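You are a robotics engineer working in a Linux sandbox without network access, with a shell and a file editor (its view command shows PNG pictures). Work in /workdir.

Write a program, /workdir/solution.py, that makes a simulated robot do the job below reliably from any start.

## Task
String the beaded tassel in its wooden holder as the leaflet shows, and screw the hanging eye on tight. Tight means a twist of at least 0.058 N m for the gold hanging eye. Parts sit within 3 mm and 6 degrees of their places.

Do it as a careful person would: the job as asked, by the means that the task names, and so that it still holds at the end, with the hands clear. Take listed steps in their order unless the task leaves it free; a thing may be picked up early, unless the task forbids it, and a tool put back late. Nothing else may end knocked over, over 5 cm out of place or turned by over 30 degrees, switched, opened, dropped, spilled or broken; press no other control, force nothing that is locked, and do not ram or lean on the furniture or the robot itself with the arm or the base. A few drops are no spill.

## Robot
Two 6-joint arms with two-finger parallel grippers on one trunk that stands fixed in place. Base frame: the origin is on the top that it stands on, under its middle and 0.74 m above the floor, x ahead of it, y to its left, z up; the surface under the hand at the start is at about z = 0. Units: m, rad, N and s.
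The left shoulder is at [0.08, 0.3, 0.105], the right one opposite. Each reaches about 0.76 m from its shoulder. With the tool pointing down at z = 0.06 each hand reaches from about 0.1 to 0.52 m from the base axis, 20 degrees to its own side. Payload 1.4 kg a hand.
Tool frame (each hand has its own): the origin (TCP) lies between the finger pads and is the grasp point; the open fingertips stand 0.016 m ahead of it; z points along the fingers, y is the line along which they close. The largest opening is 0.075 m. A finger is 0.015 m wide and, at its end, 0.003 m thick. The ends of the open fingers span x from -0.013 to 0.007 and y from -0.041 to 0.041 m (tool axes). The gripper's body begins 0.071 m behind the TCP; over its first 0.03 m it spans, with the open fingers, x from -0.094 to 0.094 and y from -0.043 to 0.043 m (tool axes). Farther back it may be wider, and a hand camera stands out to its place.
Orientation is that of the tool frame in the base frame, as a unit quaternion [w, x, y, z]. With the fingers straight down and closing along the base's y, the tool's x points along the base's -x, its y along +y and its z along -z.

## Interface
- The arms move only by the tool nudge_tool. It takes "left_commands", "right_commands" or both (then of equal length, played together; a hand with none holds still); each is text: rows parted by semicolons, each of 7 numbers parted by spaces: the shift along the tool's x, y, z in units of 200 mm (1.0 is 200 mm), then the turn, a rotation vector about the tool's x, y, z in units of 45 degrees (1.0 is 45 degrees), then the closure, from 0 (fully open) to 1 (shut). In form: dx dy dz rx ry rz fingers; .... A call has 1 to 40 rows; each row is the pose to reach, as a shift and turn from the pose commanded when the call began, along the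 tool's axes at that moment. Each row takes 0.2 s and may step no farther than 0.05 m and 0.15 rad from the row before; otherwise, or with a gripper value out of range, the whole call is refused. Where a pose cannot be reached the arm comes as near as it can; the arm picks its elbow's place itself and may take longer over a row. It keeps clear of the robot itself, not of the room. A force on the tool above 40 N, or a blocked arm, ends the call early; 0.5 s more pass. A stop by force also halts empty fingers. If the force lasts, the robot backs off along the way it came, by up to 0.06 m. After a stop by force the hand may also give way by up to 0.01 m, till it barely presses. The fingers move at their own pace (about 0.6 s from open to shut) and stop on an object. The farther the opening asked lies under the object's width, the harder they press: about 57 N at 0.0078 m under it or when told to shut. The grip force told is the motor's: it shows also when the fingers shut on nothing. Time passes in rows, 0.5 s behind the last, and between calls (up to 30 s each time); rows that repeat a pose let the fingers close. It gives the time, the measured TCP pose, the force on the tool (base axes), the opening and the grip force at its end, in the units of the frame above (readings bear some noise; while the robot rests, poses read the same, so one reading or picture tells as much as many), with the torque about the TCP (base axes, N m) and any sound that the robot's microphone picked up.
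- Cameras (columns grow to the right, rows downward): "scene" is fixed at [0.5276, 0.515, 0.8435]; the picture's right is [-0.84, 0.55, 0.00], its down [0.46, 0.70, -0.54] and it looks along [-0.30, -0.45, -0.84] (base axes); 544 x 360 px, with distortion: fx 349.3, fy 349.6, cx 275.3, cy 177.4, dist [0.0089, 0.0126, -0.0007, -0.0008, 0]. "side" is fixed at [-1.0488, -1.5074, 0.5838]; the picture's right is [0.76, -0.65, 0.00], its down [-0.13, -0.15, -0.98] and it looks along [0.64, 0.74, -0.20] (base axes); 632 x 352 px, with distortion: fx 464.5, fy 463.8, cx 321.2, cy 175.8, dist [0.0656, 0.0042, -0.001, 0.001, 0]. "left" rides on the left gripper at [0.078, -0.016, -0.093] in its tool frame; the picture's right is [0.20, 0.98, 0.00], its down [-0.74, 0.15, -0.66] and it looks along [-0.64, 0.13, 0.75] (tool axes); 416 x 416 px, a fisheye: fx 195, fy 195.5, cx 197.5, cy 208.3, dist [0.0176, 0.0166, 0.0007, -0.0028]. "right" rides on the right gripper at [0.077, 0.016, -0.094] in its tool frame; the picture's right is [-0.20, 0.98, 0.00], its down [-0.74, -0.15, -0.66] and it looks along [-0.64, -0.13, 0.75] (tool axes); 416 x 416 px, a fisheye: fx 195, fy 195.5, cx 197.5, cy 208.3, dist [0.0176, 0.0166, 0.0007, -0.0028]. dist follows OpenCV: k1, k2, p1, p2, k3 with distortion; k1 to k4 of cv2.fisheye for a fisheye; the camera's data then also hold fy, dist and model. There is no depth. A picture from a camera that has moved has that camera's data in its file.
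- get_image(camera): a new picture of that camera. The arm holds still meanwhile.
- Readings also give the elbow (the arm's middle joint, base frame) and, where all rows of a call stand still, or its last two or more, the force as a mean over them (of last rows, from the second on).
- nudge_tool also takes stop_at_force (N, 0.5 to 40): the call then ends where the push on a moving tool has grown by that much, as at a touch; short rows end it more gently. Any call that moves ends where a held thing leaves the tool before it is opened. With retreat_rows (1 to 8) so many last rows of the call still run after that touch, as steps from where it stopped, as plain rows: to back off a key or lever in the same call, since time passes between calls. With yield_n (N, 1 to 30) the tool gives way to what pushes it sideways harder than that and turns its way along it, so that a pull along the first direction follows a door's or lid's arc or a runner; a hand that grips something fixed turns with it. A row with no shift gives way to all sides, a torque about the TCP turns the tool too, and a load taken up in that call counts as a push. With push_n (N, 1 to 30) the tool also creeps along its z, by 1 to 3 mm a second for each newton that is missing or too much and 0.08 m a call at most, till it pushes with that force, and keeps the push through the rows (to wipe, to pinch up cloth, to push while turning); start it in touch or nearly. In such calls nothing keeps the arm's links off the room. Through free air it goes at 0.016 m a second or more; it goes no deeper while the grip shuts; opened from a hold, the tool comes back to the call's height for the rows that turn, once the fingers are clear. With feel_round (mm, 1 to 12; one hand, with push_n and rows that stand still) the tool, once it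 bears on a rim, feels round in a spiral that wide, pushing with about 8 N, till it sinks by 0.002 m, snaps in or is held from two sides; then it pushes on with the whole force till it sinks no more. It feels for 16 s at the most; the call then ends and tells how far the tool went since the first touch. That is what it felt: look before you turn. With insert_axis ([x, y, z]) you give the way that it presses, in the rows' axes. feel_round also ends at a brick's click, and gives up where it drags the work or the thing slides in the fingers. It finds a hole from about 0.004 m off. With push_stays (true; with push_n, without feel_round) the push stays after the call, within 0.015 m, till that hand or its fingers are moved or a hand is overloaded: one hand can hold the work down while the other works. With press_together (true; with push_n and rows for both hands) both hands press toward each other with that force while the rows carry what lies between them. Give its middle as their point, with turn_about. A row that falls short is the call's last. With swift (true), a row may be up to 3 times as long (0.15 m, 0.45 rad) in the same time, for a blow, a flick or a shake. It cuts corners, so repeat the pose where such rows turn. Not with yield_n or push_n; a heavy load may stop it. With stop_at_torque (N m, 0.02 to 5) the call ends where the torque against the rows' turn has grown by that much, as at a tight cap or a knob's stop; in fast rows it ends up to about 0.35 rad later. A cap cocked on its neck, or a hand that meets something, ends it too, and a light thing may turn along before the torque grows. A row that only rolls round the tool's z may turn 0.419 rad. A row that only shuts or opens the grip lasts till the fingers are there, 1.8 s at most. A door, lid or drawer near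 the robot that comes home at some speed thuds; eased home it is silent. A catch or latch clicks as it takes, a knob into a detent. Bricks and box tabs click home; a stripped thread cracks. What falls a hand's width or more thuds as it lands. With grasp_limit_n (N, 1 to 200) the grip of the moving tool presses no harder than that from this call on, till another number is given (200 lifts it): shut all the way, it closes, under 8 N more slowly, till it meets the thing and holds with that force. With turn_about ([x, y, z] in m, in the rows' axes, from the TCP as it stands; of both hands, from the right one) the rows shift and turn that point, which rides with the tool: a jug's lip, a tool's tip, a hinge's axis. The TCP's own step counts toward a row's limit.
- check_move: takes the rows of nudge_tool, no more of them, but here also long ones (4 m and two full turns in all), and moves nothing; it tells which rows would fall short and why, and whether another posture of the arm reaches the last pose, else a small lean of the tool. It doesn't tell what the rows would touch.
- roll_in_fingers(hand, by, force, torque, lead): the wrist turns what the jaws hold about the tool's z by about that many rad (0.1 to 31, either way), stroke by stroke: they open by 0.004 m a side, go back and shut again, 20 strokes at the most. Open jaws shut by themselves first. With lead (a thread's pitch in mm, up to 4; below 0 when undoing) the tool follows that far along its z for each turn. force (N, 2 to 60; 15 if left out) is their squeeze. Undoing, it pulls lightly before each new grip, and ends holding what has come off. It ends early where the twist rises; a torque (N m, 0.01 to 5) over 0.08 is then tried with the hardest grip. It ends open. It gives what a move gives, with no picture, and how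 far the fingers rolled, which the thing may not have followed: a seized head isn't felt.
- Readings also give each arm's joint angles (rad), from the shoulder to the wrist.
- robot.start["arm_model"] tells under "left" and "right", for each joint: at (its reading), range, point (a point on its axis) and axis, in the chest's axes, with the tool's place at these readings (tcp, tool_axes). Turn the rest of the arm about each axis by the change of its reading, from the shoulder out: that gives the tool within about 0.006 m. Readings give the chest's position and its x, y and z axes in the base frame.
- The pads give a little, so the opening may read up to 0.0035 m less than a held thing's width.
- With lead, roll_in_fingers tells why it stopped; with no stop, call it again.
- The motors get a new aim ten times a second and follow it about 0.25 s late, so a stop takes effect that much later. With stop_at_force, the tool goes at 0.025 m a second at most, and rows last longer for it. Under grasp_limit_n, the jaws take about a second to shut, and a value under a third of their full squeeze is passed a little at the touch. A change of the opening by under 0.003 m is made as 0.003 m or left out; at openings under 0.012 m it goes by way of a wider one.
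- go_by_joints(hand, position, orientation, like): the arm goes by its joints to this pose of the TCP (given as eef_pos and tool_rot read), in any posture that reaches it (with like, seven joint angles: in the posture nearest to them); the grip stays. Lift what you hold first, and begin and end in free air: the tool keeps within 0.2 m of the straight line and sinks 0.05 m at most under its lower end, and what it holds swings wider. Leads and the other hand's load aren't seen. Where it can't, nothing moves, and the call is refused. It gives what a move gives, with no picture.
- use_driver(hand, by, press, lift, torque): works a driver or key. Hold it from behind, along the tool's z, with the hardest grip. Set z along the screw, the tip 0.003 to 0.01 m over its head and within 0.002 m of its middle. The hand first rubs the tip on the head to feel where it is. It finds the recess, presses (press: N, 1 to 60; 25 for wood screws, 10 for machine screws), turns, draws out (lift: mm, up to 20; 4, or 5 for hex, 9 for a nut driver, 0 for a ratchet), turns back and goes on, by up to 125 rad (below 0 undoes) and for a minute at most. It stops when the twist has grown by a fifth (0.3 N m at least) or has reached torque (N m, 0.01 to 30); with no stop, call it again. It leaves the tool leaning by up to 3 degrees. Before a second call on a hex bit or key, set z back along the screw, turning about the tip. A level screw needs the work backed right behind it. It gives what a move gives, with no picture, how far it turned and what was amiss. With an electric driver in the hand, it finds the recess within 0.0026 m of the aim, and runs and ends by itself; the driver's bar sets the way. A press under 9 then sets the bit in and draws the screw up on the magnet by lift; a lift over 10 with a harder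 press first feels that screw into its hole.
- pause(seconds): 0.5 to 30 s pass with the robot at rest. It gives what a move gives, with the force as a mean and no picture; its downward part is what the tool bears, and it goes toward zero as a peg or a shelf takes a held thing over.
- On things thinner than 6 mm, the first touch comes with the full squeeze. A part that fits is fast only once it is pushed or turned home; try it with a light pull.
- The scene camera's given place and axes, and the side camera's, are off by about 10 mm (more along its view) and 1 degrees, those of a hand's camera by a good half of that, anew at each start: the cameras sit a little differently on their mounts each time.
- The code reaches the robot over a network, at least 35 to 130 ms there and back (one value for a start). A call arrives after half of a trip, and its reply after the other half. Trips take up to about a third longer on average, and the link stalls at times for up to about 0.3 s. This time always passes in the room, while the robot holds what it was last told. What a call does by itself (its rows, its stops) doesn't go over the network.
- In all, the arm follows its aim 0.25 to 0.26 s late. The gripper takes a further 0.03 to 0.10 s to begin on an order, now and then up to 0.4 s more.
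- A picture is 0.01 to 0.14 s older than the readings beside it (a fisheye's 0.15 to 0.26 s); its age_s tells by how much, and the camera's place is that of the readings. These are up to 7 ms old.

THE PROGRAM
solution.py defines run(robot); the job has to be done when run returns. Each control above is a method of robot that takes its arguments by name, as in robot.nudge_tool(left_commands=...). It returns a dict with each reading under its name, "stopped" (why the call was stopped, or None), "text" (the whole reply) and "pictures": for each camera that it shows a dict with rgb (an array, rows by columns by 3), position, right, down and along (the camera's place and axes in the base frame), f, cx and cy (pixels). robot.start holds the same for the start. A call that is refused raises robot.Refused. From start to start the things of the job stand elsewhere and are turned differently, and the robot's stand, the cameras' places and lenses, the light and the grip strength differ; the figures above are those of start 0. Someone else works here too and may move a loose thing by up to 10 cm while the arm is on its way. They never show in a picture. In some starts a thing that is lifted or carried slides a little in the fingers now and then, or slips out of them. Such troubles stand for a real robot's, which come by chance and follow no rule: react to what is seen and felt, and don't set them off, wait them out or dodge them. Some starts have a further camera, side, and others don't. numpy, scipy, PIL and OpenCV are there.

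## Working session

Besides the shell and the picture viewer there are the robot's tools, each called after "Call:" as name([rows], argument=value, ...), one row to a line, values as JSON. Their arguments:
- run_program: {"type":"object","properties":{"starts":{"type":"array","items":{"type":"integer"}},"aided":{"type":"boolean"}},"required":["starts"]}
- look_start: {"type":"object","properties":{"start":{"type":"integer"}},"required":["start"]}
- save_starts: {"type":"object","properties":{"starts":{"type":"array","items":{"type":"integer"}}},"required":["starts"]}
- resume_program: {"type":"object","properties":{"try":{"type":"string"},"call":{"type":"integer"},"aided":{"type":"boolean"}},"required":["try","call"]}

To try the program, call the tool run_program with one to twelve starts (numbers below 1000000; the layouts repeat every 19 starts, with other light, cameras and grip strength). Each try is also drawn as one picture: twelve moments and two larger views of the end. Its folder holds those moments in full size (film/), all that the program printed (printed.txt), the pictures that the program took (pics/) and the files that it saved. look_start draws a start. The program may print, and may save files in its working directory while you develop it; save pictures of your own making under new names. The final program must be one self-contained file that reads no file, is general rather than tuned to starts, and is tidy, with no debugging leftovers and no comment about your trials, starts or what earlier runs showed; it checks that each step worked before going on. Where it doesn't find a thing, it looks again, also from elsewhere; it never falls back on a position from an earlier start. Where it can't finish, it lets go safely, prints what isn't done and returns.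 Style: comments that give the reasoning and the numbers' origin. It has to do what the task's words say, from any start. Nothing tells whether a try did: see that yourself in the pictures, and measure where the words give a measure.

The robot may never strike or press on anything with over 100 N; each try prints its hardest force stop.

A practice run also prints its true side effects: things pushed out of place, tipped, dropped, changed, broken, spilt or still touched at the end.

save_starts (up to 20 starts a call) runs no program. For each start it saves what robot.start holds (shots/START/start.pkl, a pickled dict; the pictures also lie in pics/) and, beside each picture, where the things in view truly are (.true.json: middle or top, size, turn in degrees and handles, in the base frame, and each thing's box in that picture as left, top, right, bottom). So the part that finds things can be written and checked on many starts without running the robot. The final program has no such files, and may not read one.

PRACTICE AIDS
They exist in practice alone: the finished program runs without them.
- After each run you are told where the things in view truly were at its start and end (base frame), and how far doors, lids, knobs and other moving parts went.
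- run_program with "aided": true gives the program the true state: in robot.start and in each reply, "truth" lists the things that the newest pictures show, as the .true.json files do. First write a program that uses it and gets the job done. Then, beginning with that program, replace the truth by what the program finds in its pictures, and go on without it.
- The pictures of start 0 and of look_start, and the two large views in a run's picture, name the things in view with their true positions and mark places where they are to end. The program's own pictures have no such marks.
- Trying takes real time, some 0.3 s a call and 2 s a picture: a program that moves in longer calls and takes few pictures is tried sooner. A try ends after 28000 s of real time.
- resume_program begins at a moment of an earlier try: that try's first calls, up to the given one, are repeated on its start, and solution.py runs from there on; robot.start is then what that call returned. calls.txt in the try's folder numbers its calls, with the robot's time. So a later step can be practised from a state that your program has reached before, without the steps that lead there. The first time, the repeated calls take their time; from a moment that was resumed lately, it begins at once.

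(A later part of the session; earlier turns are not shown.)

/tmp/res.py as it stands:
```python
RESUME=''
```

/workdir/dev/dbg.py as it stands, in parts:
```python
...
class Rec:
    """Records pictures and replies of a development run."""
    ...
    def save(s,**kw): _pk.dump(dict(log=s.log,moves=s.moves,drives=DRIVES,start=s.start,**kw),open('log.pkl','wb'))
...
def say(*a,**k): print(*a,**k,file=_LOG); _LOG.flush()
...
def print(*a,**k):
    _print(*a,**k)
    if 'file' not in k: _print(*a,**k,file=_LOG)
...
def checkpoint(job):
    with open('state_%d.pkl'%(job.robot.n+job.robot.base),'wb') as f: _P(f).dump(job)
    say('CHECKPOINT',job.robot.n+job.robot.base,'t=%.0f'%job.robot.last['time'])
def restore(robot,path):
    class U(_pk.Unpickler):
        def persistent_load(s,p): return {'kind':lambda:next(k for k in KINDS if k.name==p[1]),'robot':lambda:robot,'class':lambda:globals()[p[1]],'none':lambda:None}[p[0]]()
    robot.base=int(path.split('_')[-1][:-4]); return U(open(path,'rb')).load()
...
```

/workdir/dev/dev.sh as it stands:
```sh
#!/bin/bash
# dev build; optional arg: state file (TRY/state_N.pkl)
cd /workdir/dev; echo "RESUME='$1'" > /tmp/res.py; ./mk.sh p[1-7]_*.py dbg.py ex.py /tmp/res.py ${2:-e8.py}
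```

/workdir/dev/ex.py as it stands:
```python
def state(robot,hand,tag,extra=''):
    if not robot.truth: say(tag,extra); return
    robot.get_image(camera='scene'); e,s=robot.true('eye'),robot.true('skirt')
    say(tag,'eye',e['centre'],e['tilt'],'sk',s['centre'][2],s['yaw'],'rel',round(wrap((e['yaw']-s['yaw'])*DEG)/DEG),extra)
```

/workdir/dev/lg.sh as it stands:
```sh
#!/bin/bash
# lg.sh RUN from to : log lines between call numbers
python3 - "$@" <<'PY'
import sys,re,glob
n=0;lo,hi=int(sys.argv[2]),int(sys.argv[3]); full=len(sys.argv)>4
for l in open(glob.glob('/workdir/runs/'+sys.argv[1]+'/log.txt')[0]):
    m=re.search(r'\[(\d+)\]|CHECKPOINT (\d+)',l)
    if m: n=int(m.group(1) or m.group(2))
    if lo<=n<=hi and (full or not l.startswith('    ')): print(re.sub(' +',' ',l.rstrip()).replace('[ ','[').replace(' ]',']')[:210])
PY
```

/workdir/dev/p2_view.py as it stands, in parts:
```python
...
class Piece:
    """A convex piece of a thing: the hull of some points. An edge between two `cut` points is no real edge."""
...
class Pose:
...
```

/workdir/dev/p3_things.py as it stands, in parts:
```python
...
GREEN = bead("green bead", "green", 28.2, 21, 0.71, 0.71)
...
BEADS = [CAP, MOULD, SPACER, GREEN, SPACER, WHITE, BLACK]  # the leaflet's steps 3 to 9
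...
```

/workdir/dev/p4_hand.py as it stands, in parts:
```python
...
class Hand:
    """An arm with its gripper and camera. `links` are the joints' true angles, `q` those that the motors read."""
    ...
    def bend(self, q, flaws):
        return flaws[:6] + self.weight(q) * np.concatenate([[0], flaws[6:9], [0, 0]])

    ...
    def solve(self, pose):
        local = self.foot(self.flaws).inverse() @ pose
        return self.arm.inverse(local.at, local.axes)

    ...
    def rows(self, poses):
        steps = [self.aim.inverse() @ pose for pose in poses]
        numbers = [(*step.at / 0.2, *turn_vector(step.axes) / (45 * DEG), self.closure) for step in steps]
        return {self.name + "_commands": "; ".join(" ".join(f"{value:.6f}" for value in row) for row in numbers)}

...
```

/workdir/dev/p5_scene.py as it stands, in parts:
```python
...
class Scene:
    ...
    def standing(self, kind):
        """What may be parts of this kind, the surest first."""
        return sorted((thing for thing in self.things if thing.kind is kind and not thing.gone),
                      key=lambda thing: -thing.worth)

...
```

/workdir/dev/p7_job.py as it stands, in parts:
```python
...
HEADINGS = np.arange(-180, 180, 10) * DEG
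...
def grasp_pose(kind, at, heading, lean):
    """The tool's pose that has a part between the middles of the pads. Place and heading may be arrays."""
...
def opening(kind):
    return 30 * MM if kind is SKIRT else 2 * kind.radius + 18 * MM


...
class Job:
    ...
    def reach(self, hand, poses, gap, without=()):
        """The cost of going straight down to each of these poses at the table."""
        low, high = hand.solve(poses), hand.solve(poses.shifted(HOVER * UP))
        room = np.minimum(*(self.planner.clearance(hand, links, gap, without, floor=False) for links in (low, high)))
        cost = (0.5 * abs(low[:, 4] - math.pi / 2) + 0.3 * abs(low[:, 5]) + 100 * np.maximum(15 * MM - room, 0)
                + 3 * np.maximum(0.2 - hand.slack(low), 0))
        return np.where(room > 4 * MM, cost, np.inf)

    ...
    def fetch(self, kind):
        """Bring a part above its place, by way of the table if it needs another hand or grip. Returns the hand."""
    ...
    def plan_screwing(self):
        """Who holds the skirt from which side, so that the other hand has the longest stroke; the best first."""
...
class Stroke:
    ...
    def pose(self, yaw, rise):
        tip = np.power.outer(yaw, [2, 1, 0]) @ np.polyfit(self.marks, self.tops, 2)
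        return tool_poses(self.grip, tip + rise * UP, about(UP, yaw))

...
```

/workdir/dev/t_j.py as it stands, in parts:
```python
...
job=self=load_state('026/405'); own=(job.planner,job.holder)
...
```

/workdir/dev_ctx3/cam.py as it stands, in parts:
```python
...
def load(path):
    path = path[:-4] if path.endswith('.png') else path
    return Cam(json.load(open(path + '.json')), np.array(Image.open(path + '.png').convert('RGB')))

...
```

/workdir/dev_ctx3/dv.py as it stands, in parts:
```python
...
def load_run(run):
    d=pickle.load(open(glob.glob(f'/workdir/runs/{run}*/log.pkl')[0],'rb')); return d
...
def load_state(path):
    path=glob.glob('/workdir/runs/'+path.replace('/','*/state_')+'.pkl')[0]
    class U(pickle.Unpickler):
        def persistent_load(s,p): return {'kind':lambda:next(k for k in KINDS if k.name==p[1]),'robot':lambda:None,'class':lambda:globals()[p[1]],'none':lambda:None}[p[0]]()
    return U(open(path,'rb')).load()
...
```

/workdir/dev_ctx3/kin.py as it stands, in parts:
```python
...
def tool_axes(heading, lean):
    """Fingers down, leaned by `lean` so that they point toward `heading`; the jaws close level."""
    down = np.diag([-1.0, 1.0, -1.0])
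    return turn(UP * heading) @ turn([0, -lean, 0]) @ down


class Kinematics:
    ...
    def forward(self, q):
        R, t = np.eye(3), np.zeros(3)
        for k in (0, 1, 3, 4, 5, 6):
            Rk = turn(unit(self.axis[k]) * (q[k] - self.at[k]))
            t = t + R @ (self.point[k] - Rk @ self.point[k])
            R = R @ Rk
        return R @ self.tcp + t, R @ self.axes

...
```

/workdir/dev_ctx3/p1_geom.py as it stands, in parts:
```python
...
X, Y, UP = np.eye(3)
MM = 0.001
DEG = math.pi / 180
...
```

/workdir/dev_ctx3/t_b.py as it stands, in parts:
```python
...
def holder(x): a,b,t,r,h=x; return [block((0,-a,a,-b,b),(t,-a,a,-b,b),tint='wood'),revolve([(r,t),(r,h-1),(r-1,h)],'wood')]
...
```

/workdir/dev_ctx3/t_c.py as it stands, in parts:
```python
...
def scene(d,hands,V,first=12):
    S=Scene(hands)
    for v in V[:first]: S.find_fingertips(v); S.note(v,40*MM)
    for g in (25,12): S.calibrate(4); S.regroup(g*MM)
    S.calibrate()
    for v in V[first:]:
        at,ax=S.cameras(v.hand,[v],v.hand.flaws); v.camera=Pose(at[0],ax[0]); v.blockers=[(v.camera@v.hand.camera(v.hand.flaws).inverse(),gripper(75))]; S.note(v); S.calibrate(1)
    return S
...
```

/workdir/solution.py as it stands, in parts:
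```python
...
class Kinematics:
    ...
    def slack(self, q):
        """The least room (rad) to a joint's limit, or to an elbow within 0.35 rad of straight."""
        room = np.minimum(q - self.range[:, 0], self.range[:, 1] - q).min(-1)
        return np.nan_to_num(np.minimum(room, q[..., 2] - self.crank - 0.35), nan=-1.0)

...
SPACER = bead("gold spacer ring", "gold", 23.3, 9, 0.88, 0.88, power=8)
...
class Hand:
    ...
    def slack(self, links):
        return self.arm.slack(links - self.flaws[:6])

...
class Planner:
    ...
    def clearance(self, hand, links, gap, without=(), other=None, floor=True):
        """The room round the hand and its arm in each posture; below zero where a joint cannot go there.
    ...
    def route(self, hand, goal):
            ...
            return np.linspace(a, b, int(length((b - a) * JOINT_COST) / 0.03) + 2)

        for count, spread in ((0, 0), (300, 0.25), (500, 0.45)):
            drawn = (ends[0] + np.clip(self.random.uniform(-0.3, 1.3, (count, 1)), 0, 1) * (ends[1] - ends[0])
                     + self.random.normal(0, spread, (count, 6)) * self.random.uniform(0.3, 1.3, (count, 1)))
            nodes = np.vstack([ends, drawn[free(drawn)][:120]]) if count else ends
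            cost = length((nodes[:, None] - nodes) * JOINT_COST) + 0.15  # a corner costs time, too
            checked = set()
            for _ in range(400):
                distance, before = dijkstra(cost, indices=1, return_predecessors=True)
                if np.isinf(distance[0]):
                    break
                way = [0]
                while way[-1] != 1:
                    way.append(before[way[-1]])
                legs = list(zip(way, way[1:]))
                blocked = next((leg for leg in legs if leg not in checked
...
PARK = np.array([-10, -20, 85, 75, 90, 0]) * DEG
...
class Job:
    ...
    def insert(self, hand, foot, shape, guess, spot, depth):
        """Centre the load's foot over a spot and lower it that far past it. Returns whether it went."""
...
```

View /workdir/v/a.png

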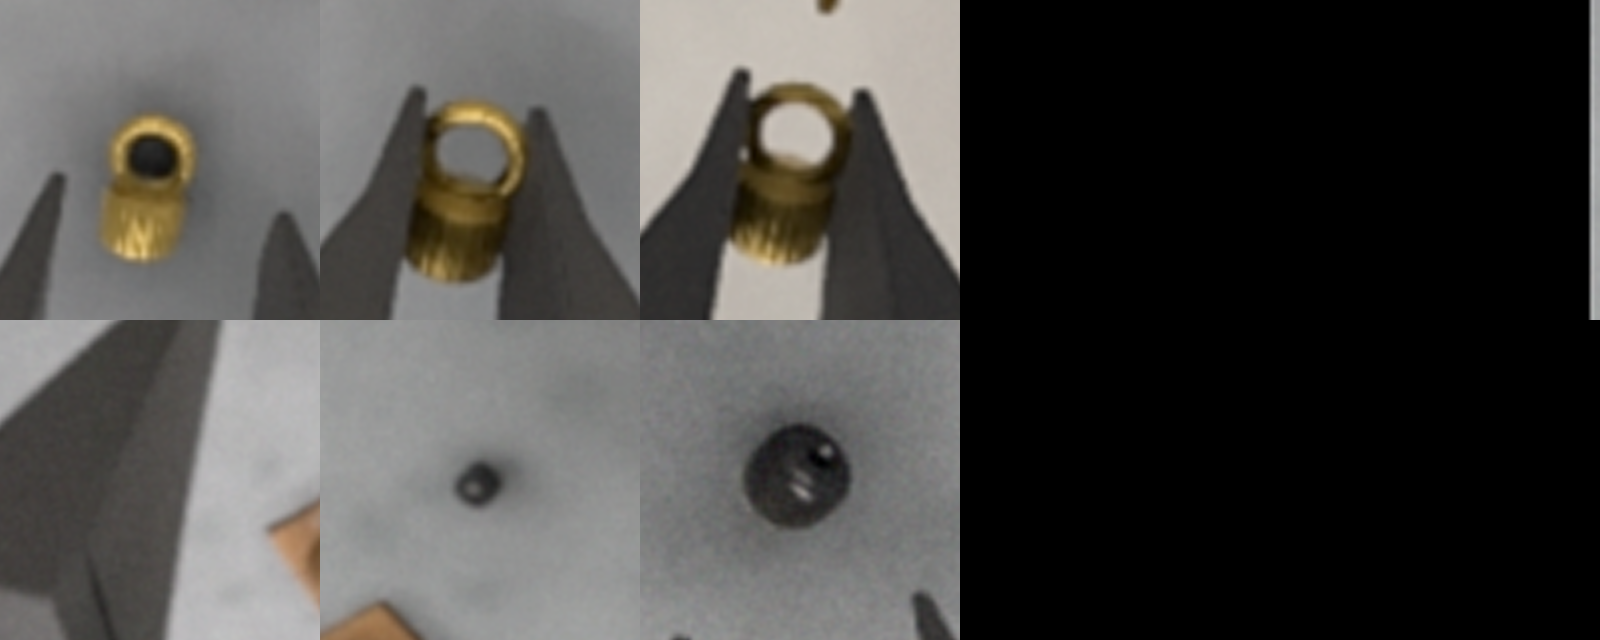

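```bash
cd /workdir/dev; echo == 6; ./lg.sh 034_start6 30 92 f | cut -c1-175 | head -42; echo == 5;  ./lg.sh 034_start5 150 170 | head -20; echo == 2; ./lg.sh 034_start2 165 2806 | head -30
```

```text
== 6
CHECKPOINT 30 t=76
red tassel skirt left cost 0.05 heading -40 lean 20
 no route left 0 0
red tassel skirt left cost 0.15 heading -60 lean 20
 seen-map [-0.72 0.01 0.] miss [-0.33 1.15 2.11] [2.4 -3.3 2.3] gap 2.9
 load [41] 0.94/0.62 [-0.51 -1.11 -1.65] gap 0.0 TRUE [0.365, -0.005, 0.149] tilt 0 yaw 8.0 expected [369.43 -1.09 90.44]
 load [44] 0.81/0.62 [-1.07 -0.87 -0.59] gap 0.0 TRUE [0.315, 0.148, 0.159] tilt 1 yaw 39.0 expected [316.89 152.6 99.11]
 watcher 60 55 0.09 across 0.99
 [48] l load 0.83/0.62 [35.97 -0.28 111.45] fixed 0.99/0.87 [318.63 155.33 39.] d [3.43 3.19 -18.67]
 fingers 0.00/0.00 [0. 0. 0.] [49] r load 0.96/0.64 [32.51 9.71 110.28] fixed 0.71/1.00 [325.32 161.64 36.76] d [1.32 1.17 -23.12]
 way [3.69 3.75 -22.14] slid [0.94 -1.38 1.18] TRUE [0.314, 0.148, 0.158] tilt 1 yaw 40.0
 [55] l load 0.80/0.61 [35.41 -0.21 111.4] fixed 1.00/0.86 [319.04 155. 38.37] d [3.47 -0.35 0.14]
 fingers 0.00/0.00 [0. 0. 0.] [56] r load 0.93/0.74 [32.55 10.84 110.71] fixed 0.78/0.94 [324.66 160.56 37.36] d [2.33 -2.43 -2.67]
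 way [4.01 -0.44 -2.41] slid [-0.28 -1.27 -0.12] TRUE [0.307, 0.156, 0.139] tilt 5 yaw 39.0
 [62] l load 0.78/0.61 [35.84 -0.22 111.07] fixed 1.00/0.86 [319.41 154.6 37.95] d [4.45 -1.39 -0.76]
 fingers 0.00/0.00 [0. 0. 0.] [63] r load 0.88/0.74 [32.11 9.71 111.1] fixed 0.80/0.97 [328.06 165.11 36.21] d [5.46 3.77 -4.4]
 way [2.6 -0.52 -3.56] slid [-1.53 -1.04 -1.08] TRUE [0.301, 0.159, 0.138] tilt 9 yaw 39.0
 [68] l load 0.79/0.61 [35.84 -0.24 110.72] fixed 0.99/0.86 [319.86 153.22 36.77] d [3.89 -0.63 -1.87]
 fingers 0.00/0.00 [0. 0. 0.] [69] r load 0.89/0.74 [33.16 10.62 110.69] fixed 0.76/0.94 [325.06 161.31 37.35] d [2. 0.99 -3.08]
 way [1.77 0.35 -2.57] slid [-0.7 -1.14 -0.34] TRUE [0.295, 0.161, 0.137] tilt 14 yaw 39.0
 [74] l load 0.79/0.62 [35.46 -0.16 111.36] fixed 1.00/0.85 [319.96 152.79 36.6] d [3.03 -1.1 -2.23]
 fingers 0.00/0.00 [0. 0. 0.] [75] r load 0.84/0.73 [33.12 10.65 110.64] fixed 0.78/0.93 [323.63 159.3 38.48] d [-0.22 -2.55 -2.73]
 way [1.58 -0.36 -2.41] slid [-0.38 -1.23 -0.02] TRUE [0.289, 0.164, 0.135] tilt 18 yaw 39.0
 [80] l load 0.76/0.61 [35.12 -0.17 112.15] fixed 0.99/0.85 [320.97 152.54 36.38] d [1.98 -0.23 -0.43]
 fingers 0.00/0.00 [0. 0. 0.] [81] r load 0.89/0.74 [34.02 10.62 110.94] fixed 0.75/0.90 [323.15 158.49 38.18] d [-1.57 -3.01 -0.92]
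 way [0.9 0.23 -0.84] slid [-0.61 -1.33 -0.08] TRUE [0.284, 0.165, 0.131] tilt 21 yaw 39.0
 [88] l load 0.73/0.62 [34.95 -0.28 112.42] fixed 0.99/0.86 [321.6 152.4 35.16] d [-2.02 0.7 6.82]
 fingers 0.00/0.00 [0. 0. 0.] [89] r load 0.80/0.75 [33.93 7.14 111.17] fixed 0.86/0.86 [323.36 158.74 38.53] d [-4.44 0.77 7.59]
 way [-3.88 1.45 7.58] slid [-0.28 -1.59 0.31] TRUE [0.278, 0.165, 0.12] tilt 27 yaw 39.0
 inserted [-0.1 0.1 -2.34] [-1.4 2. 8.1] [-3.88 1.45 7.58]
 [91] STOP stopped in row 1 (left hand): the force on the tool passed its limit at 40 N (the readings are from after the stop); the commanded pose is now the measured one
SETBACK [92] the left arm stopped: stopped in row 1 (left hand): the force on the tool passed its limit at 40 N (the readings are from after the stop); the commanded pose is n
== 5
 inspect [150] r red_cord_mould 0.97/1.00 last 0.96/1.00 neg 0.07/1.00 [-1.84 -2.18 -1.56] [0.01 1.32] TRUE [0.318, 0.049, 0.114] tilt 0 yaw 15.0
CHECKPOINT 150 t=209
gold spacer ring left cost 0.49 heading -70 lean 35
 seen-map [0.04 -1.38 0.] miss [-0.02 0.2 -2.86] [1.3 -2.5 0.1] gap 23.0
 load [165] 1.00/0.78 [-0.71 1.21 2.29] gap 0.0 TRUE [0.237, -0.274, 0.049] tilt 0 yaw -168.0 expected [234.24 -278.18 47.77]
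 no route left 14 0.07145432508213045
 no route left 13 0.13981606926373688
 no route left 15 0.2812730293705258
 no route left 12 0.34936017132360064
 no route left 16 0.4864778518519831
 no route left 113 0.28977048717252263
 no route left 384 0.31421363081731923
 no route left 492 0.3205934200513403
 no route left 582 0.32161197817999854
 no route left 366 0.3280899531333418
SETBACK [165] there is no place to put the gold spacer ring down
 no route left 14 0.07145432508213045
 no route left 13 0.13981606926373688
 no route left 15 0.2812730293705258
 no route left 12 0.34936017132360064
== 2
 way [-0.51 -0.57 12.01] slid [0.47 0.17 -0.18] TRUE [0.267, 0.0, 0.198] tilt 1 yaw 3.0
 inserted [-0.2 -0.25 0.87] [1. -2.1 1.8] [-0.51 -0.57 12.01]
 inspect [171] l gold_spacer_ring 0.87/1.00 last 0.67/1.00 neg 0.10/1.00 [-2.95 3.21 1.34] [0.63 -1.32] TRUE [0.266, 0.0, 0.131] tilt 0 yaw 3.0
 inspect [172] r gold_spacer_ring 0.93/1.00 last 0.71/1.00 neg 0.16/1.00 [-1.21 -1.15 0.07] [-0.44 0.45] TRUE [0.266, 0.0, 0.131] tilt 0 yaw 3.0
CHECKPOINT 172 t=258
green bead right cost 0.21 heading 80 lean 25
 not seen 2.554349755948297
green bead left cost 0.60 heading 0 lean 25
 no route left 0 0
green bead left cost 0.77 heading 20 lean 25
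 no route left 0 0
green bead right cost 0.80 heading 110 lean 40
 no route right 0 0
green bead left cost 0.84 heading -100 lean 25
 no route left 0 0
green bead right cost 0.84 heading 100 lean 45
 no route right 0 0
green bead right cost 0.85 heading 130 lean 35
 seen-map [0.03 0.09 0.] miss [-13.17 2.98 -18.59] [1.1 2.2 -1.2] gap 0.0
green bead left cost 0.60 heading 0 lean 25
 no route right 0 0
 no route left 0 0
green bead left cost 0.77 heading 20 lean 25
 no route right 0 0
 no route left 0 0
green bead left cost 0.84 heading -100 lean 25
 no route right 0 0
 no route left 0 0
green bead right cost 0.84 heading 100 lean 45
 no route right 0 0
```

```bash
cd /workdir/dev; cat >> dbg.py <<'EOF'
_allowed=Hand.allowed; _SEEN={}
def _logged_allowed(self,path):
    import re
    check=self.robot.r.check_move; got=[]
    self.robot.check_move=lambda **k:(setattr(self.robot,'n',self.robot.n+1),got.append(check(**k)),got[-1])[2]
    try: ok=_allowed(self,path)
    finally: del self.robot.check_move
    if not ok:
        t=str(got[-1]['text']) if got else 'refused'; key=re.sub(r'[\d.,\- ]+','',t); _SEEN[key]=_SEEN.get(key,0)+1
        if _SEEN[key]<3: say('   [%d] NOT ALLOWED'%self.robot.n,t.replace('\n',' | ')[:700])
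    return ok
Hand.allowed=_logged_allowed
EOF
cat > e9.py <<'EOF'
def run(robot):
    robot=Rec(robot); job=restore(robot,'/workdir/runs/'+RESUME)
    try: job.fetch(BEADS[len(job.strung)])
    except Setback as e: print(e)
    checkpoint(job); robot.save()
EOF
./dev.sh 034_start5/state_150.pkl e9.py; echo ok
```

```text
ok
```

Call:
resume_program(try="034_start5", call=150, aided=true)

```text
start 5: the program ran to its end; ended at 233 s after 15 calls; force stops 0; side effects: tassel ring is still touched; picture: runs/035_start5/film.png
truly, at the start (base frame, m): red tassel skirt middle [0.399, 0.217, 0.099], turned 129.0 degrees; gold bell cap middle [0.371, -0.137, 0.008], turned -166.0 degrees; red cord mould middle [0.093, -0.154, 0.012], turned -34.0 degrees; gold spacer ring middle [0.238, -0.272, 0.005], turned -168.0 degrees; green bead middle [0.249, -0.06, 0.011], turned 8.0 degrees; gold spacer ring middle [0.232, 0.112, 0.005], turned -47.0 degrees; white bead middle [0.24, -0.134, 0.009], turned -167.0 degrees; black bead middle [0.503, 0.339, 0.008], turned 63.0 degrees; gold hanging eye middle [0.414, 0.003, 0.009], turned 170.0 degrees; beaded tassel leaflet middle [0.603, 0.041, 0.133], turned -102.0 degrees
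truly, at the end (base frame, m): red tassel skirt middle [0.318, 0.05, 0.107], turned 99.0 degrees; gold bell cap middle [0.318, 0.05, 0.094], turned -157.0 degrees; red cord mould middle [0.318, 0.049, 0.114], turned 15.0 degrees; gold spacer ring middle [0.316, 0.051, 0.225], turned -138.0 degrees; green bead middle [0.249, -0.06, 0.011], turned 8.0 degrees; gold spacer ring middle [0.232, 0.112, 0.005], turned -47.0 degrees; white bead middle [0.24, -0.134, 0.009], turned -167.0 degrees; black bead middle [0.503, 0.339, 0.008], turned 63.0 degrees; gold hanging eye middle [0.414, 0.003, 0.009], turned 170.0 degrees; beaded tassel leaflet middle [0.603, 0.041, 0.133], turned -102.0 degrees
```

```bash
cd /workdir/dev; cat > /tmp/t.py <<'EOF'
import sys; sys.path.insert(0,'/workdir/dev')
from dv import *
d=load_run('034_start5'); job=load_state('034_start5/150'); h=job.hands[0]
for e in d['drives'][-7:]:
    print(e['n'],e['hand'],e['l1'],h.slack(e['l1']).round(3),h.slack(e['path'][-1]).round(3),job.planner.clearance(h,e['l1'][None],0.02,[t for t in job.scene.things if t.kind is SPACER],other=PARK))
EOF
python3 /tmp/t.py; ./dev.sh 034_start2/state_172.pkl e9.py; sed -i 's/for _ in range(400):/for _ in range(60):/' ../solution.py
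```

```text
156 left [1.27 1.   0.83 0.72 1.59 0.05] 0.245 0.238 [0.]
157 left [1.27 1.   0.83 0.71 1.58 0.05] 0.252 0.245 [0.]
158 left [1.27 1.   0.83 0.71 1.58 0.05] 0.253 0.252 [0.]
159 left [1.27 1.   0.83 0.71 1.58 0.05] 0.252 0.253 [0.]
160 left [1.27 1.   0.83 0.71 1.58 0.05] 0.252 0.252 [0.]
161 left [1.27 1.   0.83 0.7  1.59 0.05] 0.254 0.265 [0.]
163 left [1.27 1.04 0.58 0.9  1.59 0.05] -0.001 0.013 [-1.]
```

Call:
resume_program(try="034_start2", call=172, aided=true)

```text
start 2: the program ran to its end; ended at 364 s after 645 calls; force stops 0; side effects: none; picture: runs/036_start2/film.png
truly, at the start (base frame, m): red tassel skirt middle [0.184, -0.166, 0.099], turned -102.0 degrees; gold bell cap middle [0.36, 0.017, 0.008], turned -75.0 degrees; red cord mould middle [0.355, -0.077, 0.012], turned -47.0 degrees; gold spacer ring middle [0.167, -0.007, 0.005], turned -70.0 degrees; green bead middle [0.196, 0.201, 0.011], turned 154.0 degrees; gold spacer ring middle [0.335, 0.122, 0.005], turned 23.0 degrees; white bead middle [0.342, -0.143, 0.009], turned 173.0 degrees; black bead middle [0.419, 0.229, 0.008], turned 168.0 degrees; gold hanging eye middle [0.165, -0.075, 0.009], turned 6.0 degrees; beaded tassel leaflet middle [0.528, -0.027, 0.133], turned -93.0 degrees
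truly, at the end (base frame, m): red tassel skirt middle [0.266, 0.0, 0.107], turned -90.0 degrees; gold bell cap middle [0.267, 0.0, 0.094], turned -57.0 degrees; red cord mould middle [0.267, -0.001, 0.114], turned -20.0 degrees; gold spacer ring middle [0.167, -0.007, 0.005], turned -70.0 degrees; green bead middle [0.142, 0.243, 0.011], turned 164.0 degrees; gold spacer ring middle [0.266, 0.0, 0.131], turned 3.0 degrees; white bead middle [0.342, -0.143, 0.009], turned 173.0 degrees; black bead middle [0.419, 0.229, 0.008], turned 168.0 degrees; gold hanging eye middle [0.165, -0.075, 0.009], turned 6.0 degrees; beaded tassel leaflet middle [0.528, -0.027, 0.133], turned -93.0 degrees
there is no way to the green bead
```

```bash
cd /workdir; grep "NOT ALLOWED" runs/036_start2/log.txt | cut -c1-620 | head -8; python3 - <<'EOF'
import pickle
d=pickle.load(open('/workdir/runs/036_start2/log.pkl','rb')); print(d['start']['arm_model']['left']['point'][:2])
EOF
```

```text
   [10] NOT ALLOWED left hand would fall short: row 24 (row 24: the arm would meet the robot's body; short by 0.016 m and 0.017 rad; no clear posture reaches the last pose from here; it does with the tool turned by [-0.017, 0.524, -0.017] rad about the base axes)
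   [11] NOT ALLOWED left hand would fall short: row 24 (row 24: the arm would meet the robot's body; short by 0.016 m and 0.017 rad; no clear posture reaches the last pose from here; it does with the tool turned by [-0.017, 0.524, -0.017] rad about the base axes)
   [113] NOT ALLOWED right hand would fall short: row 24 (row 24: the arm would meet the other arm; short by 0.006 m and 0.017 rad; no clear posture reaches the last pose from here; it does with the tool turned by [-0.052, 0.175, 0.192] rad about the base axes)
   [114] NOT ALLOWED right hand would fall short: row 24 (row 24: the arm would meet the other arm; short by 0.009 m and 0.017 rad; no clear posture reaches the last pose from here; it does with the tool turned by [-0.052, 0.175, 0.192] rad about the base axes)
[[0.06, 0.3, -0.0409], [0.08, 0.2998, 0.0]]
```

View /workdir/runs/036_start2/film.png

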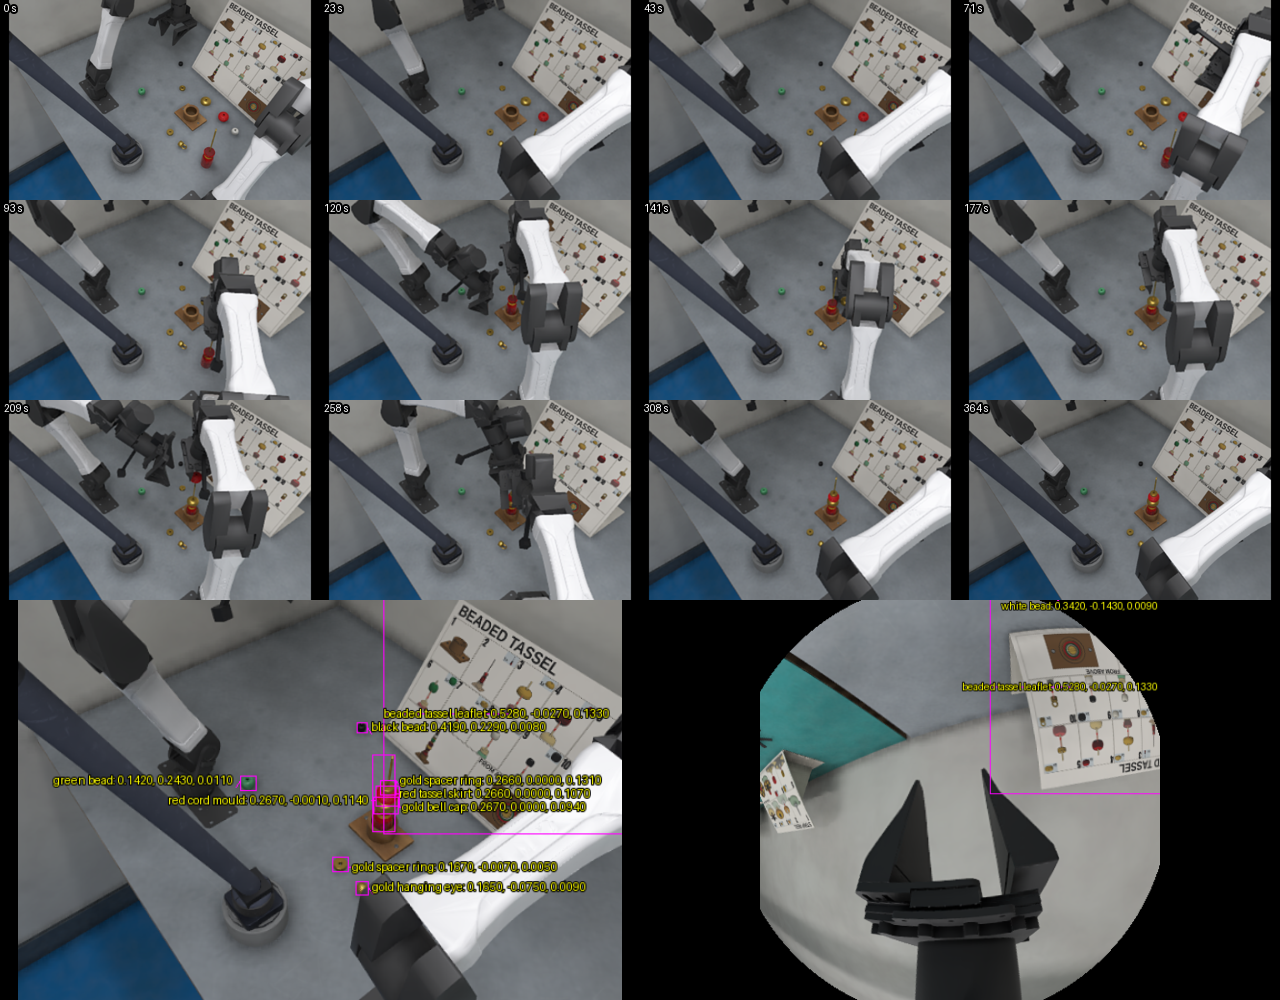

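```bash
cd /workdir/dev; cat > e9.py <<'EOF'
def run(robot):
    import re
    robot=Rec(robot); job=restore(robot,'/workdir/runs/'+RESUME); th=job.scene.standing(GREEN)[0]; print(th.pose.at); texts={}
    for h in job.hands:
        print(h.name,h.links)
        for lean in np.arange(-35,46,10)*DEG:
            P=grasp_pose(GREEN,th.pose.at,HEADINGS,lean); c=job.reach(h,P,opening(GREEN),[th]); L=h.solve(P); s=''
            for k in range(36):
                if not h.slack(L[k])>0.02: s+=' '; continue
                r=robot.check_move(**h.rows([Pose(*h.arm.forward(L[k]-h.bend(L[k],h.flaws)))])); t=r['text']
                texts.setdefault(re.sub(r'[\d.,\-\[\]]+','',t),t)
                ch='o' if h.name+' hand would fall short' not in r else 'x' if 'no clear posture' in t else 'p'
                s+=ch.upper() if np.isfinite(c[k]) else ch
            print('%4.0f |%s|'%(lean/DEG,s))
    for t in texts.values(): print(t[:400])
EOF
./dev.sh 036_start2/state_817.pkl e9.py; ls ../runs/036_start2/*.pkl
```

```text
../runs/036_start2/log.pkl
../runs/036_start2/state_817.pkl
```

Call:
resume_program(try="036_start2", call=817)

```text
start 2: the program crashed; ended at 364 s after 0 calls; force stops 0; side effects: none; picture: runs/037_start2/film.png
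truly, at the start (base frame, m): red tassel skirt middle [0.184, -0.166, 0.099], turned -102.0 degrees; gold bell cap middle [0.36, 0.017, 0.008], turned -75.0 degrees; red cord mould middle [0.355, -0.077, 0.012], turned -47.0 degrees; gold spacer ring middle [0.167, -0.007, 0.005], turned -70.0 degrees; green bead middle [0.196, 0.201, 0.011], turned 154.0 degrees; gold spacer ring middle [0.335, 0.122, 0.005], turned 23.0 degrees; white bead middle [0.342, -0.143, 0.009], turned 173.0 degrees; black bead middle [0.419, 0.229, 0.008], turned 168.0 degrees; gold hanging eye middle [0.165, -0.075, 0.009], turned 6.0 degrees; beaded tassel leaflet middle [0.528, -0.027, 0.133], turned -93.0 degrees
truly, at the end (base frame, m): red tassel skirt middle [0.266, 0.0, 0.107], turned -90.0 degrees; gold bell cap middle [0.267, 0.0, 0.094], turned -57.0 degrees; red cord mould middle [0.267, -0.001, 0.114], turned -20.0 degrees; gold spacer ring middle [0.167, -0.007, 0.005], turned -70.0 degrees; green bead middle [0.142, 0.243, 0.011], turned 164.0 degrees; gold spacer ring middle [0.266, 0.0, 0.131], turned 3.0 degrees; white bead middle [0.342, -0.143, 0.009], turned 173.0 degrees; black bead middle [0.419, 0.229, 0.008], turned 168.0 degrees; gold hanging eye middle [0.165, -0.075, 0.009], turned 6.0 degrees; beaded tassel leaflet middle [0.528, -0.027, 0.133], turned -93.0 degrees
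Traceback (most recent call last):
  File "solution.py", line 1712, in run
    robot=Rec(robot); job=restore(robot,'/workdir/runs/'+RESUME); th=job.scene.standing(GREEN)[0]; print(th.pose.at); texts={}
                                                                     ~~~~~~~~~~~~~~~~~~~~~~~~~^^^
IndexError: list index out of range
```

```bash
cd /workdir/dev; sed -i 's/th=job.scene.standing(GREEN)\[0\]; print(th.pose.at)/th=[t for t in job.scene.things if t.kind is GREEN and length(t.pose.at[:2]-(0.14,0.243))<0.03][0]; print(th.pose.at,th.worth)/' e9.py; ./dev.sh 036_start2/state_817.pkl e9.py
```

```text
(no output)
```

Call:
resume_program(try="036_start2", call=817)

```text
start 2: the program ran to its end; ended at 391 s after 267 calls; force stops 0; side effects: none; picture: runs/038_start2/film.png
truly, at the start (base frame, m): red tassel skirt middle [0.184, -0.166, 0.099], turned -102.0 degrees; gold bell cap middle [0.36, 0.017, 0.008], turned -75.0 degrees; red cord mould middle [0.355, -0.077, 0.012], turned -47.0 degrees; gold spacer ring middle [0.167, -0.007, 0.005], turned -70.0 degrees; green bead middle [0.196, 0.201, 0.011], turned 154.0 degrees; gold spacer ring middle [0.335, 0.122, 0.005], turned 23.0 degrees; white bead middle [0.342, -0.143, 0.009], turned 173.0 degrees; black bead middle [0.419, 0.229, 0.008], turned 168.0 degrees; gold hanging eye middle [0.165, -0.075, 0.009], turned 6.0 degrees; beaded tassel leaflet middle [0.528, -0.027, 0.133], turned -93.0 degrees
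truly, at the end (base frame, m): red tassel skirt middle [0.266, 0.0, 0.107], turned -90.0 degrees; gold bell cap middle [0.267, 0.0, 0.094], turned -57.0 degrees; red cord mould middle [0.267, -0.001, 0.114], turned -20.0 degrees; gold spacer ring middle [0.167, -0.007, 0.005], turned -70.0 degrees; green bead middle [0.142, 0.243, 0.011], turned 164.0 degrees; gold spacer ring middle [0.266, 0.0, 0.131], turned 3.0 degrees; white bead middle [0.342, -0.143, 0.009], turned 173.0 degrees; black bead middle [0.419, 0.229, 0.008], turned 168.0 degrees; gold hanging eye middle [0.165, -0.075, 0.009], turned 6.0 degrees; beaded tassel leaflet middle [0.528, -0.027, 0.133], turned -93.0 degrees
[0.13 0.24 0.01] 0.7463870997826456
left [-0.17 -0.36  1.47  1.32  1.57 -0.01]
 -35 |XXXXXXXXXXXOOOOOOOOOOOOOXXXXXXxxx xx|
 -25 |XXXXXXXXXxxxxxxOOOOOOOOXXXXXXXxx  xx|
 -15 |XXXXXXXXxxxxxxxxooOOOOXXXXXXXXx   xX|
  -5 |XXXXXXXXxxxxxxxxxoOOXXXXXXXXX       |
   5 |  XXXXXXXxxxxxxxxxOXXXXXXXXX        |
  15 |   XXXXXXxxxxxxxxxXXXXXXXX          |
  25 |     XXXXXxxxxxxxxXXXXXX            |
  35 |       XXXxxxxxxxXXXXX              |
  45 |          xxxx xxxx                 |
right [-0.18 -0.36  1.5   1.32  1.58 -0.  ]
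 -35 |  xx           O                    |
 -25 |  xx           o                    |
 -15 |  xx                                |
  -5 |                                    |
   5 |                                    |
  15 |                                    |
  25 |                      xxxxxxxxxx    |
  35 |                    xxxxxxxxxXXXx   |
  45 |                    xxxxxxXXXXXXOo  |
left hand would fall short: row 1 (row 1: the arm would meet the robot's body; short by 0.137 m and 1.187 rad; no clear posture reaches the last pose from here)
left hand would fall short: row 1 (row 1: the arm would meet the robot's body; short by 0.042 m and 0.279 rad; no clear posture reaches the last pose from here; it does with the tool turned by [0.122, 0.419, 0.297] rad about the base axes)
every row is in reach
left hand would fall short: row 1 (row 1: joint 6 at its end (1 is at the shoulder); short by 0.144 m and 1.239 rad; no clear posture reaches the last pose from here)
right hand would fall short: row 1 (row 1: joint 6 at its end (1 is at the shoulder); short by 0.441 m and 1.798 rad; no clear posture reaches the last pose from here)
right hand would fall short: row 1 (row 1: the arm would meet the other arm; short by 0.042 m and 0.052 rad; no clear posture reaches the last pose from here)
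right hand would fall short: row 1 (row 1: the arm would meet the robot's body; short by 0.036 m and 0.052 rad; no clear posture reaches the last pose from here)
```

```bash
cd /workdir/dev; ./lg.sh 034_start4 440 700 | grep -v "sight\| way\| load" | cut -c1-170 | awk 'NR<22 || /SETBACK|STOP|plan|gap|hold/ || NR>48'; python3 - <<'EOF'
import pickle
d=pickle.load(open('/workdir/runs/034_start4/log.pkl','rb'))
print([(m['n'],round(m['left_finger_gap']*1e3,1),m['left_finger_force']) for m in d['moves'] if 540<=m['n']<=573])
EOF
```

```text
 [549] STOP stopped in row 3 (left hand): the held thing left the tool; the commanded pose is now the measured one
SETBACK [550] the right arm stopped: stopped in row 3 (left hand): the held thing left the tool; the commanded pose is now the measured one
 plan left -7.222019490316676 -90.0 110.0 -9.99999999999999
 hold 0.89/1.00 [-0.35 -61.52 -20.75] [2. -1.3 -0.3]
 hold 0.92/1.00 [2.34 -12.05 3.06] [-1.6 2.6 0.4]
 hold 0.85/1.00 [1.85 -11.67 3.85] [-0.7 -0.1 0.1]
 hold 0.93/1.00 [1.83 -11.8 3.79] [2.3 0.1 -0.5]
 hold 0.91/1.00 [2.02 -11.84 3.71] [1.7 -0.7 -0.5]
 [570] STOP stopped in row 1 (left hand): the held thing left the tool; the commanded pose is now the measured one
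SETBACK [571] the left arm stopped: stopped in row 1 (left hand): the held thing left the tool; the commanded pose is now the measured one
 plan left -7.222019490316676 -90.0 110.0 -9.99999999999999
 hold 0.80/1.00 [-2.65 -46.69 -23.06] [1.8 -0.5 0.]
 hold 0.85/1.00 [0.71 -1.59 2.47] [-1. 1.2 0.3]
 hold 0.86/1.00 [-0.47 0.83 -0.62] [1.2 -0.5 0.2]
 gap 31.3
CHECKPOINT 595 t=877
stroke 0 eye [0.326, 0.0, 0.215] 3 sk 0.108 178.0 rel 22 (array([0.03]), 'open -0.03', 0.018, array([330.5, -7.5, 207.5]))
stroke 1 eye [0.326, 0.0, 0.214] 3 sk 0.108 178.0 rel -67 (array([0.04]), 'open -0.02', 0.018, array([335.6, -5.4, 207.]))
stroke 2 eye [0.325, 0.0, 0.214] 2 sk 0.108 178.0 rel -124 (array([0.06]), 'open -0.01', 0.018, array([337. , -9.2, 207.5]))
stroke 3 eye [0.323, 0.001, 0.214] 2 sk 0.107 176.0 rel 152 (array([0.14]), 'open 0.02', 0.018, array([337.2, -11.9, 207.8]))
stroke 4 eye [0.321, -0.002, 0.214] 1 sk 0.107 169.0 rel 98 (array([0.13, 0.23, 0.25]), 'open 0.01', 0.0176, array([338.9, -16.5, 207.3]))
[(541, 20.9, 32.6), (542, 20.5, 32.8), (543, 20.5, 32.5), (544, 20.2, 28.9), (545, 19.4, 38.1), (546, 18.7, 36.6), (547, 18.7, 35.5), (548, 18.4, 33.5), (549, 0.0, 3.3), (550, 0.0, 3.3), (551, 50.0, 0.1), (552, 50.0, 0.0), (553, 50.0, 0.1), (554, 50.0, 0.0), (556, 50.0, 0.2), (557, 60.1, 0.0), (559, 60.1, 0.0), (561, 60.1, 0.2), (563, 60.1, 0.1), (565, 60.1, 0.0), (567, 60.1, 0.0), (569, 60.1, 0.1), (570, 0.0, 30.5), (571, 0.0, 30.3), (572, 49.7, 0.1), (573, 49.7, 0.1)]
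```

```bash
cd /workdir/dev; awk '/eye set/{f=1} f' ../runs/034_start4/log.txt | sed 's/  */ /g' | cut -c1-160 | head -42;  python3 - <<'EOF'
import pickle
d=pickle.load(open('/workdir/runs/034_start4/log.pkl','rb'))
print([(m['n'],round(m['left_finger_gap']*1e3,1)) for m in d['moves'] if 370<=m['n']<=541][::6])
EOF
```

```text
eye set eye [0.317, 0.001, 0.218] 0 sk 0.107 171.0 rel -153 
CHECKPOINT 377 t=512
 plan left -7.222019490316676 -90.0 110.0 -9.99999999999999
 hold 0.86/1.00 [ 1.72 -48.23 -17.11] [0.4 0.1 2.8]
 hold 0.91/1.00 [2.94 0.95 1.72] [-2. 0.8 0. ]
 hold 0.86/1.00 [-0.43 -0.3 -0.32] [ 0.8 0.1 -0.5]
 gap 34.6
 gap 31.0
 sight 0 0.70/0.78 [-5.07 -4.34 0.11] [-0.79 -2.41]
 sight 0 0.72/1.00 [0.82 1.88 0.32] [-1.4 0.45]
 sight 1 0.83/1.00 [ 6.24 -0.58 -0.72] [1.33 0.49]
 sight 2 0.55/0.94 [-2.57 -5.63 1.86] [-0.06 -1.82]
CHECKPOINT 405 t=557
stroke 0 eye [0.312, -0.002, 0.218] 2 sk 0.107 169.0 rel 86 (array([0.05]), 'open 0.01', 0.0184, array([323.9, -5.7, 206.9]))
stroke 1 eye [0.312, -0.003, 0.218] 2 sk 0.107 169.0 rel -34 (array([-0.]), 'open 0.03', 0.0184, array([324. , -5.8, 207.7]))
 sight 0 0.69/1.00 [-1.03 -1.63 -0.98] [-1.66 0.15]
stroke 2 eye [0.313, -0.003, 0.218] 2 sk 0.107 170.0 rel -154 (array([0.04]), 'open 0.02', 0.018, array([323. , -7.5, 206.7]))
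stroke 3 eye [0.311, -0.004, 0.217] 2 sk 0.108 170.0 rel 85 (array([0.03]), 'open 0.01', 0.0184, array([323. , -6.7, 206.7]))
stroke 4 eye [0.312, -0.003, 0.217] 2 sk 0.107 170.0 rel -33 (array([0.03]), 'open 0.04', 0.0184, array([321.9, -6.7, 206.5]))
stroke 5 eye [0.312, -0.003, 0.217] 2 sk 0.108 170.0 rel -154 (array([0.02]), 'open 0.07', 0.018, array([322.3, -6.6, 206.9]))
 sight 0 0.73/1.00 [ 1.04 -1.85 0.69] [-1.79 -0.14]
stroke 6 eye [0.313, -0.003, 0.217] 1 sk 0.107 171.0 rel 87 (array([0.04]), 'open 0.03', 0.0187, array([323.3, -8.4, 207.6]))
 sight 0 0.70/1.00 [ 1.24 0.33 -0.49] [-1.29 -0.03]
stroke 7 eye [0.312, -0.004, 0.217] 2 sk 0.108 171.0 rel -31 (array([0.02]), 'open 0.05', 0.0184, array([324.6, -8.1, 207.1]))
 sight 0 0.69/1.00 [-1.74 -0.92 -0.1 ] [-1.72 0.23]
stroke 8 eye [0.312, -0.005, 0.216] 2 sk 0.107 171.0 rel -151 (array([0.03]), 'open 0.07', 0.018, array([322.8, -9. , 207. ]))
 sight 0 0.70/1.00 [ 2.02 -5.62 1.61] [-1.04 -2.19]
stroke 9 eye [0.316, -0.002, 0.216] 1 sk 0.107 172.0 rel 91 (array([0.04]), 'open -0.00', 0.0184, array([324.8, -14.6, 208.6]))
 sight 0 0.71/1.00 [ 2.59 -1.12 -0.11] [-0.3 -2.74]
stroke 10 eye [0.316, -0.003, 0.216] 1 sk 0.107 171.0 rel -25 (array([0.02]), 'open 0.02', 0.018, array([327.4, -15.7, 208.5]))
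 sight 0 0.74/1.00 [ 4.11 2.09 -0.59] [ 1.19 -1.73]
stroke 11 eye [0.317, -0.005, 0.215] 1 sk 0.107 -177.0 rel -144 (array([0.04]), 'open 0.05', 0.0184, array([331.5, -13.6, 207.9]))
stroke 12 eye [0.317, -0.005, 0.215] 1 sk 0.107 -176.0 rel 102 (array([0.02]), 'open 0.05', 0.018, array([330.8, -11.9, 208.3]))
stroke 13 eye [0.316, -0.005, 0.215] 1 sk 0.107 -176.0 rel -15 (array([0.04]), 'open 0.04', 0.0184, array([330.6, -11.8, 207.8]))
stroke 14 eye [0.317, -0.005, 0.215] 1 sk 0.107 -173.0 rel -136 (array([0.07]), 'open 0.08', 0.018, array([331. , -13. , 207.7]))
 sight 0 0.70/1.00 [-0.74 2.11 -0.04] [ 0.86 -0.66]
 [549] STOP stopped in row 3 (left hand): the held thing left the tool; the commanded pose is now the measured one
SETBACK [550] the right arm stopped: stopped in row 3 (left hand): the held thing left the tool; the commanded pose is now the measured one
 plan left -7.222019490316676 -90.0 110.0 -9.99999999999999
 hold 0.89/1.00 [ -0.35 -61.52 -20.75] [ 2. -1.3 -0.3]
 hold 0.92/1.00 [ 2.34 -12.05 3.06] [-1.6 2.6 0.4]
 hold 0.85/1.00 [ 1.85 -11.67 3.85] [-0.7 -0.1 0.1]
[(371, 18.0), (382, 60.1), (391, 34.6), (399, 31.0), (409, 30.6), (417, 30.2), (425, 30.2), (433, 30.2), (440, 30.2), (447, 29.9), (455, 29.9), (463, 29.5), (471, 29.5), (479, 29.2), (487, 29.2), (495, 29.2), (501, 29.2), (509, 25.9), (517, 24.5), (525, 23.8), (533, 22.7), (541, 20.9)]
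```

```bash
cd /workdir/dev
cat > /tmp/t.py <<'EOF'
import sys; sys.path.insert(0,'/workdir/dev')
import dv
from dv import *
job=load_state('034_start4/377'); job.scene.things=[job.holder]; built=job.planner.built-np.append(job.skirt.at*[1,1,0],0); lf=job.scene.leaflet.points-job.skirt.at*[1,1,0]
for lean in (66,-56,-60):
  dv.SKIRT_GRIP=Pose(np.array([-1,0,8 if lean<0 else 15])*MM,tool_axes(0.0 if lean>0 else math.pi,lean*DEG).T); print('lean',lean)
  for x,y in((.26,-.06),(.26,0),(.26,.16),(.30,.05),(.34,-.06),(.34,.16),(.34,0.03)):
    at=np.array([x,y,0]); job.skirt=Pose(at+0.048*UP); job.holder.pose=Pose(at+0.015*UP); job.planner.built=built+[x,y,0,0]; job.scene.leaflet=Piece(lf+at-[0.03,0,0])
    P=job.plan_screwing(); print('  ',x,y,len(P),['%s hold %.0f  %.0f..%.0f'%(p[1].name[0],p[2]/DEG,p[3]/DEG,p[4]/DEG) for p in P[:3]])
EOF
python3 /tmp/t.py
```

```text
lean 66
   0.26 -0.06 30 ['l hold -90  110..-10', 'r hold 80  0..-120', 'l hold -80  110..-10']
   0.26 0 30 ['r hold 80  0..-120', 'l hold -80  120..0', 'r hold 70  0..-120']
   0.26 0.16 24 ['l hold -70  130..10', 'l hold -80  130..10', 'l hold -90  130..10']
   0.3 0.05 29 ['l hold -90  110..-10', 'l hold -100  110..-10', 'l hold -110  110..-10']
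   0.34 -0.06 28 ['l hold -100  100..-20', 'r hold 90  10..-110', 'l hold -110  100..-20']
   0.34 0.16 27 ['r hold 110  30..-80', 'r hold 120  30..-80', 'r hold 130  30..-80']
   0.34 0.03 28 ['l hold -90  110..-10', 'r hold 100  20..-100', 'l hold -100  110..-10']
lean -56
   0.26 -0.06 8 ['r hold 120  0..-80', 'r hold 100  -20..-100', 'l hold -120  80..0']
   0.26 0 8 ['r hold 110  -10..-90', 'l hold -110  90..10', 'l hold -120  80..0']
   0.26 0.16 8 ['l hold -110  90..10', 'l hold -100  100..20', 'l hold -70  130..50']
   0.3 0.05 7 ['l hold -130  70..-10', 'l hold -120  80..0', 'l hold -100  100..20']
   0.34 -0.06 6 ['r hold 120  0..-80', 'l hold -110  90..10', 'l hold -130  70..-10']
   0.34 0.16 6 ['l hold -110  90..10', 'l hold -100  100..20', 'r hold 120  0..-80']
   0.34 0.03 6 ['r hold 130  10..-70', 'l hold -120  80..0', 'l hold -100  100..20']
lean -60
   0.26 -0.06 7 ['r hold 100  0..-120', 'l hold -120  110..-10', 'r hold 110  0..-120']
   0.26 0 8 ['r hold 110  0..-120', 'l hold -110  120..0', 'l hold -120  110..0']
   0.26 0.16 8 ['l hold -100  130..10', 'l hold -90  130..10', 'l hold -110  120..10']
   0.3 0.05 6 ['l hold -120  110..-10', 'l hold -100  120..0', 'l hold -110  110..-10']
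   0.34 -0.06 6 ['r hold 120  10..-110', 'l hold -130  100..-20', 'r hold 110  10..-110']
   0.34 0.16 6 ['r hold 130  30..-80', 'l hold -110  110..10', 'l hold -100  110..10']
   0.34 0.03 6 ['r hold 130  20..-100', 'l hold -120  110..-10', 'r hold 120  20..-100']
```

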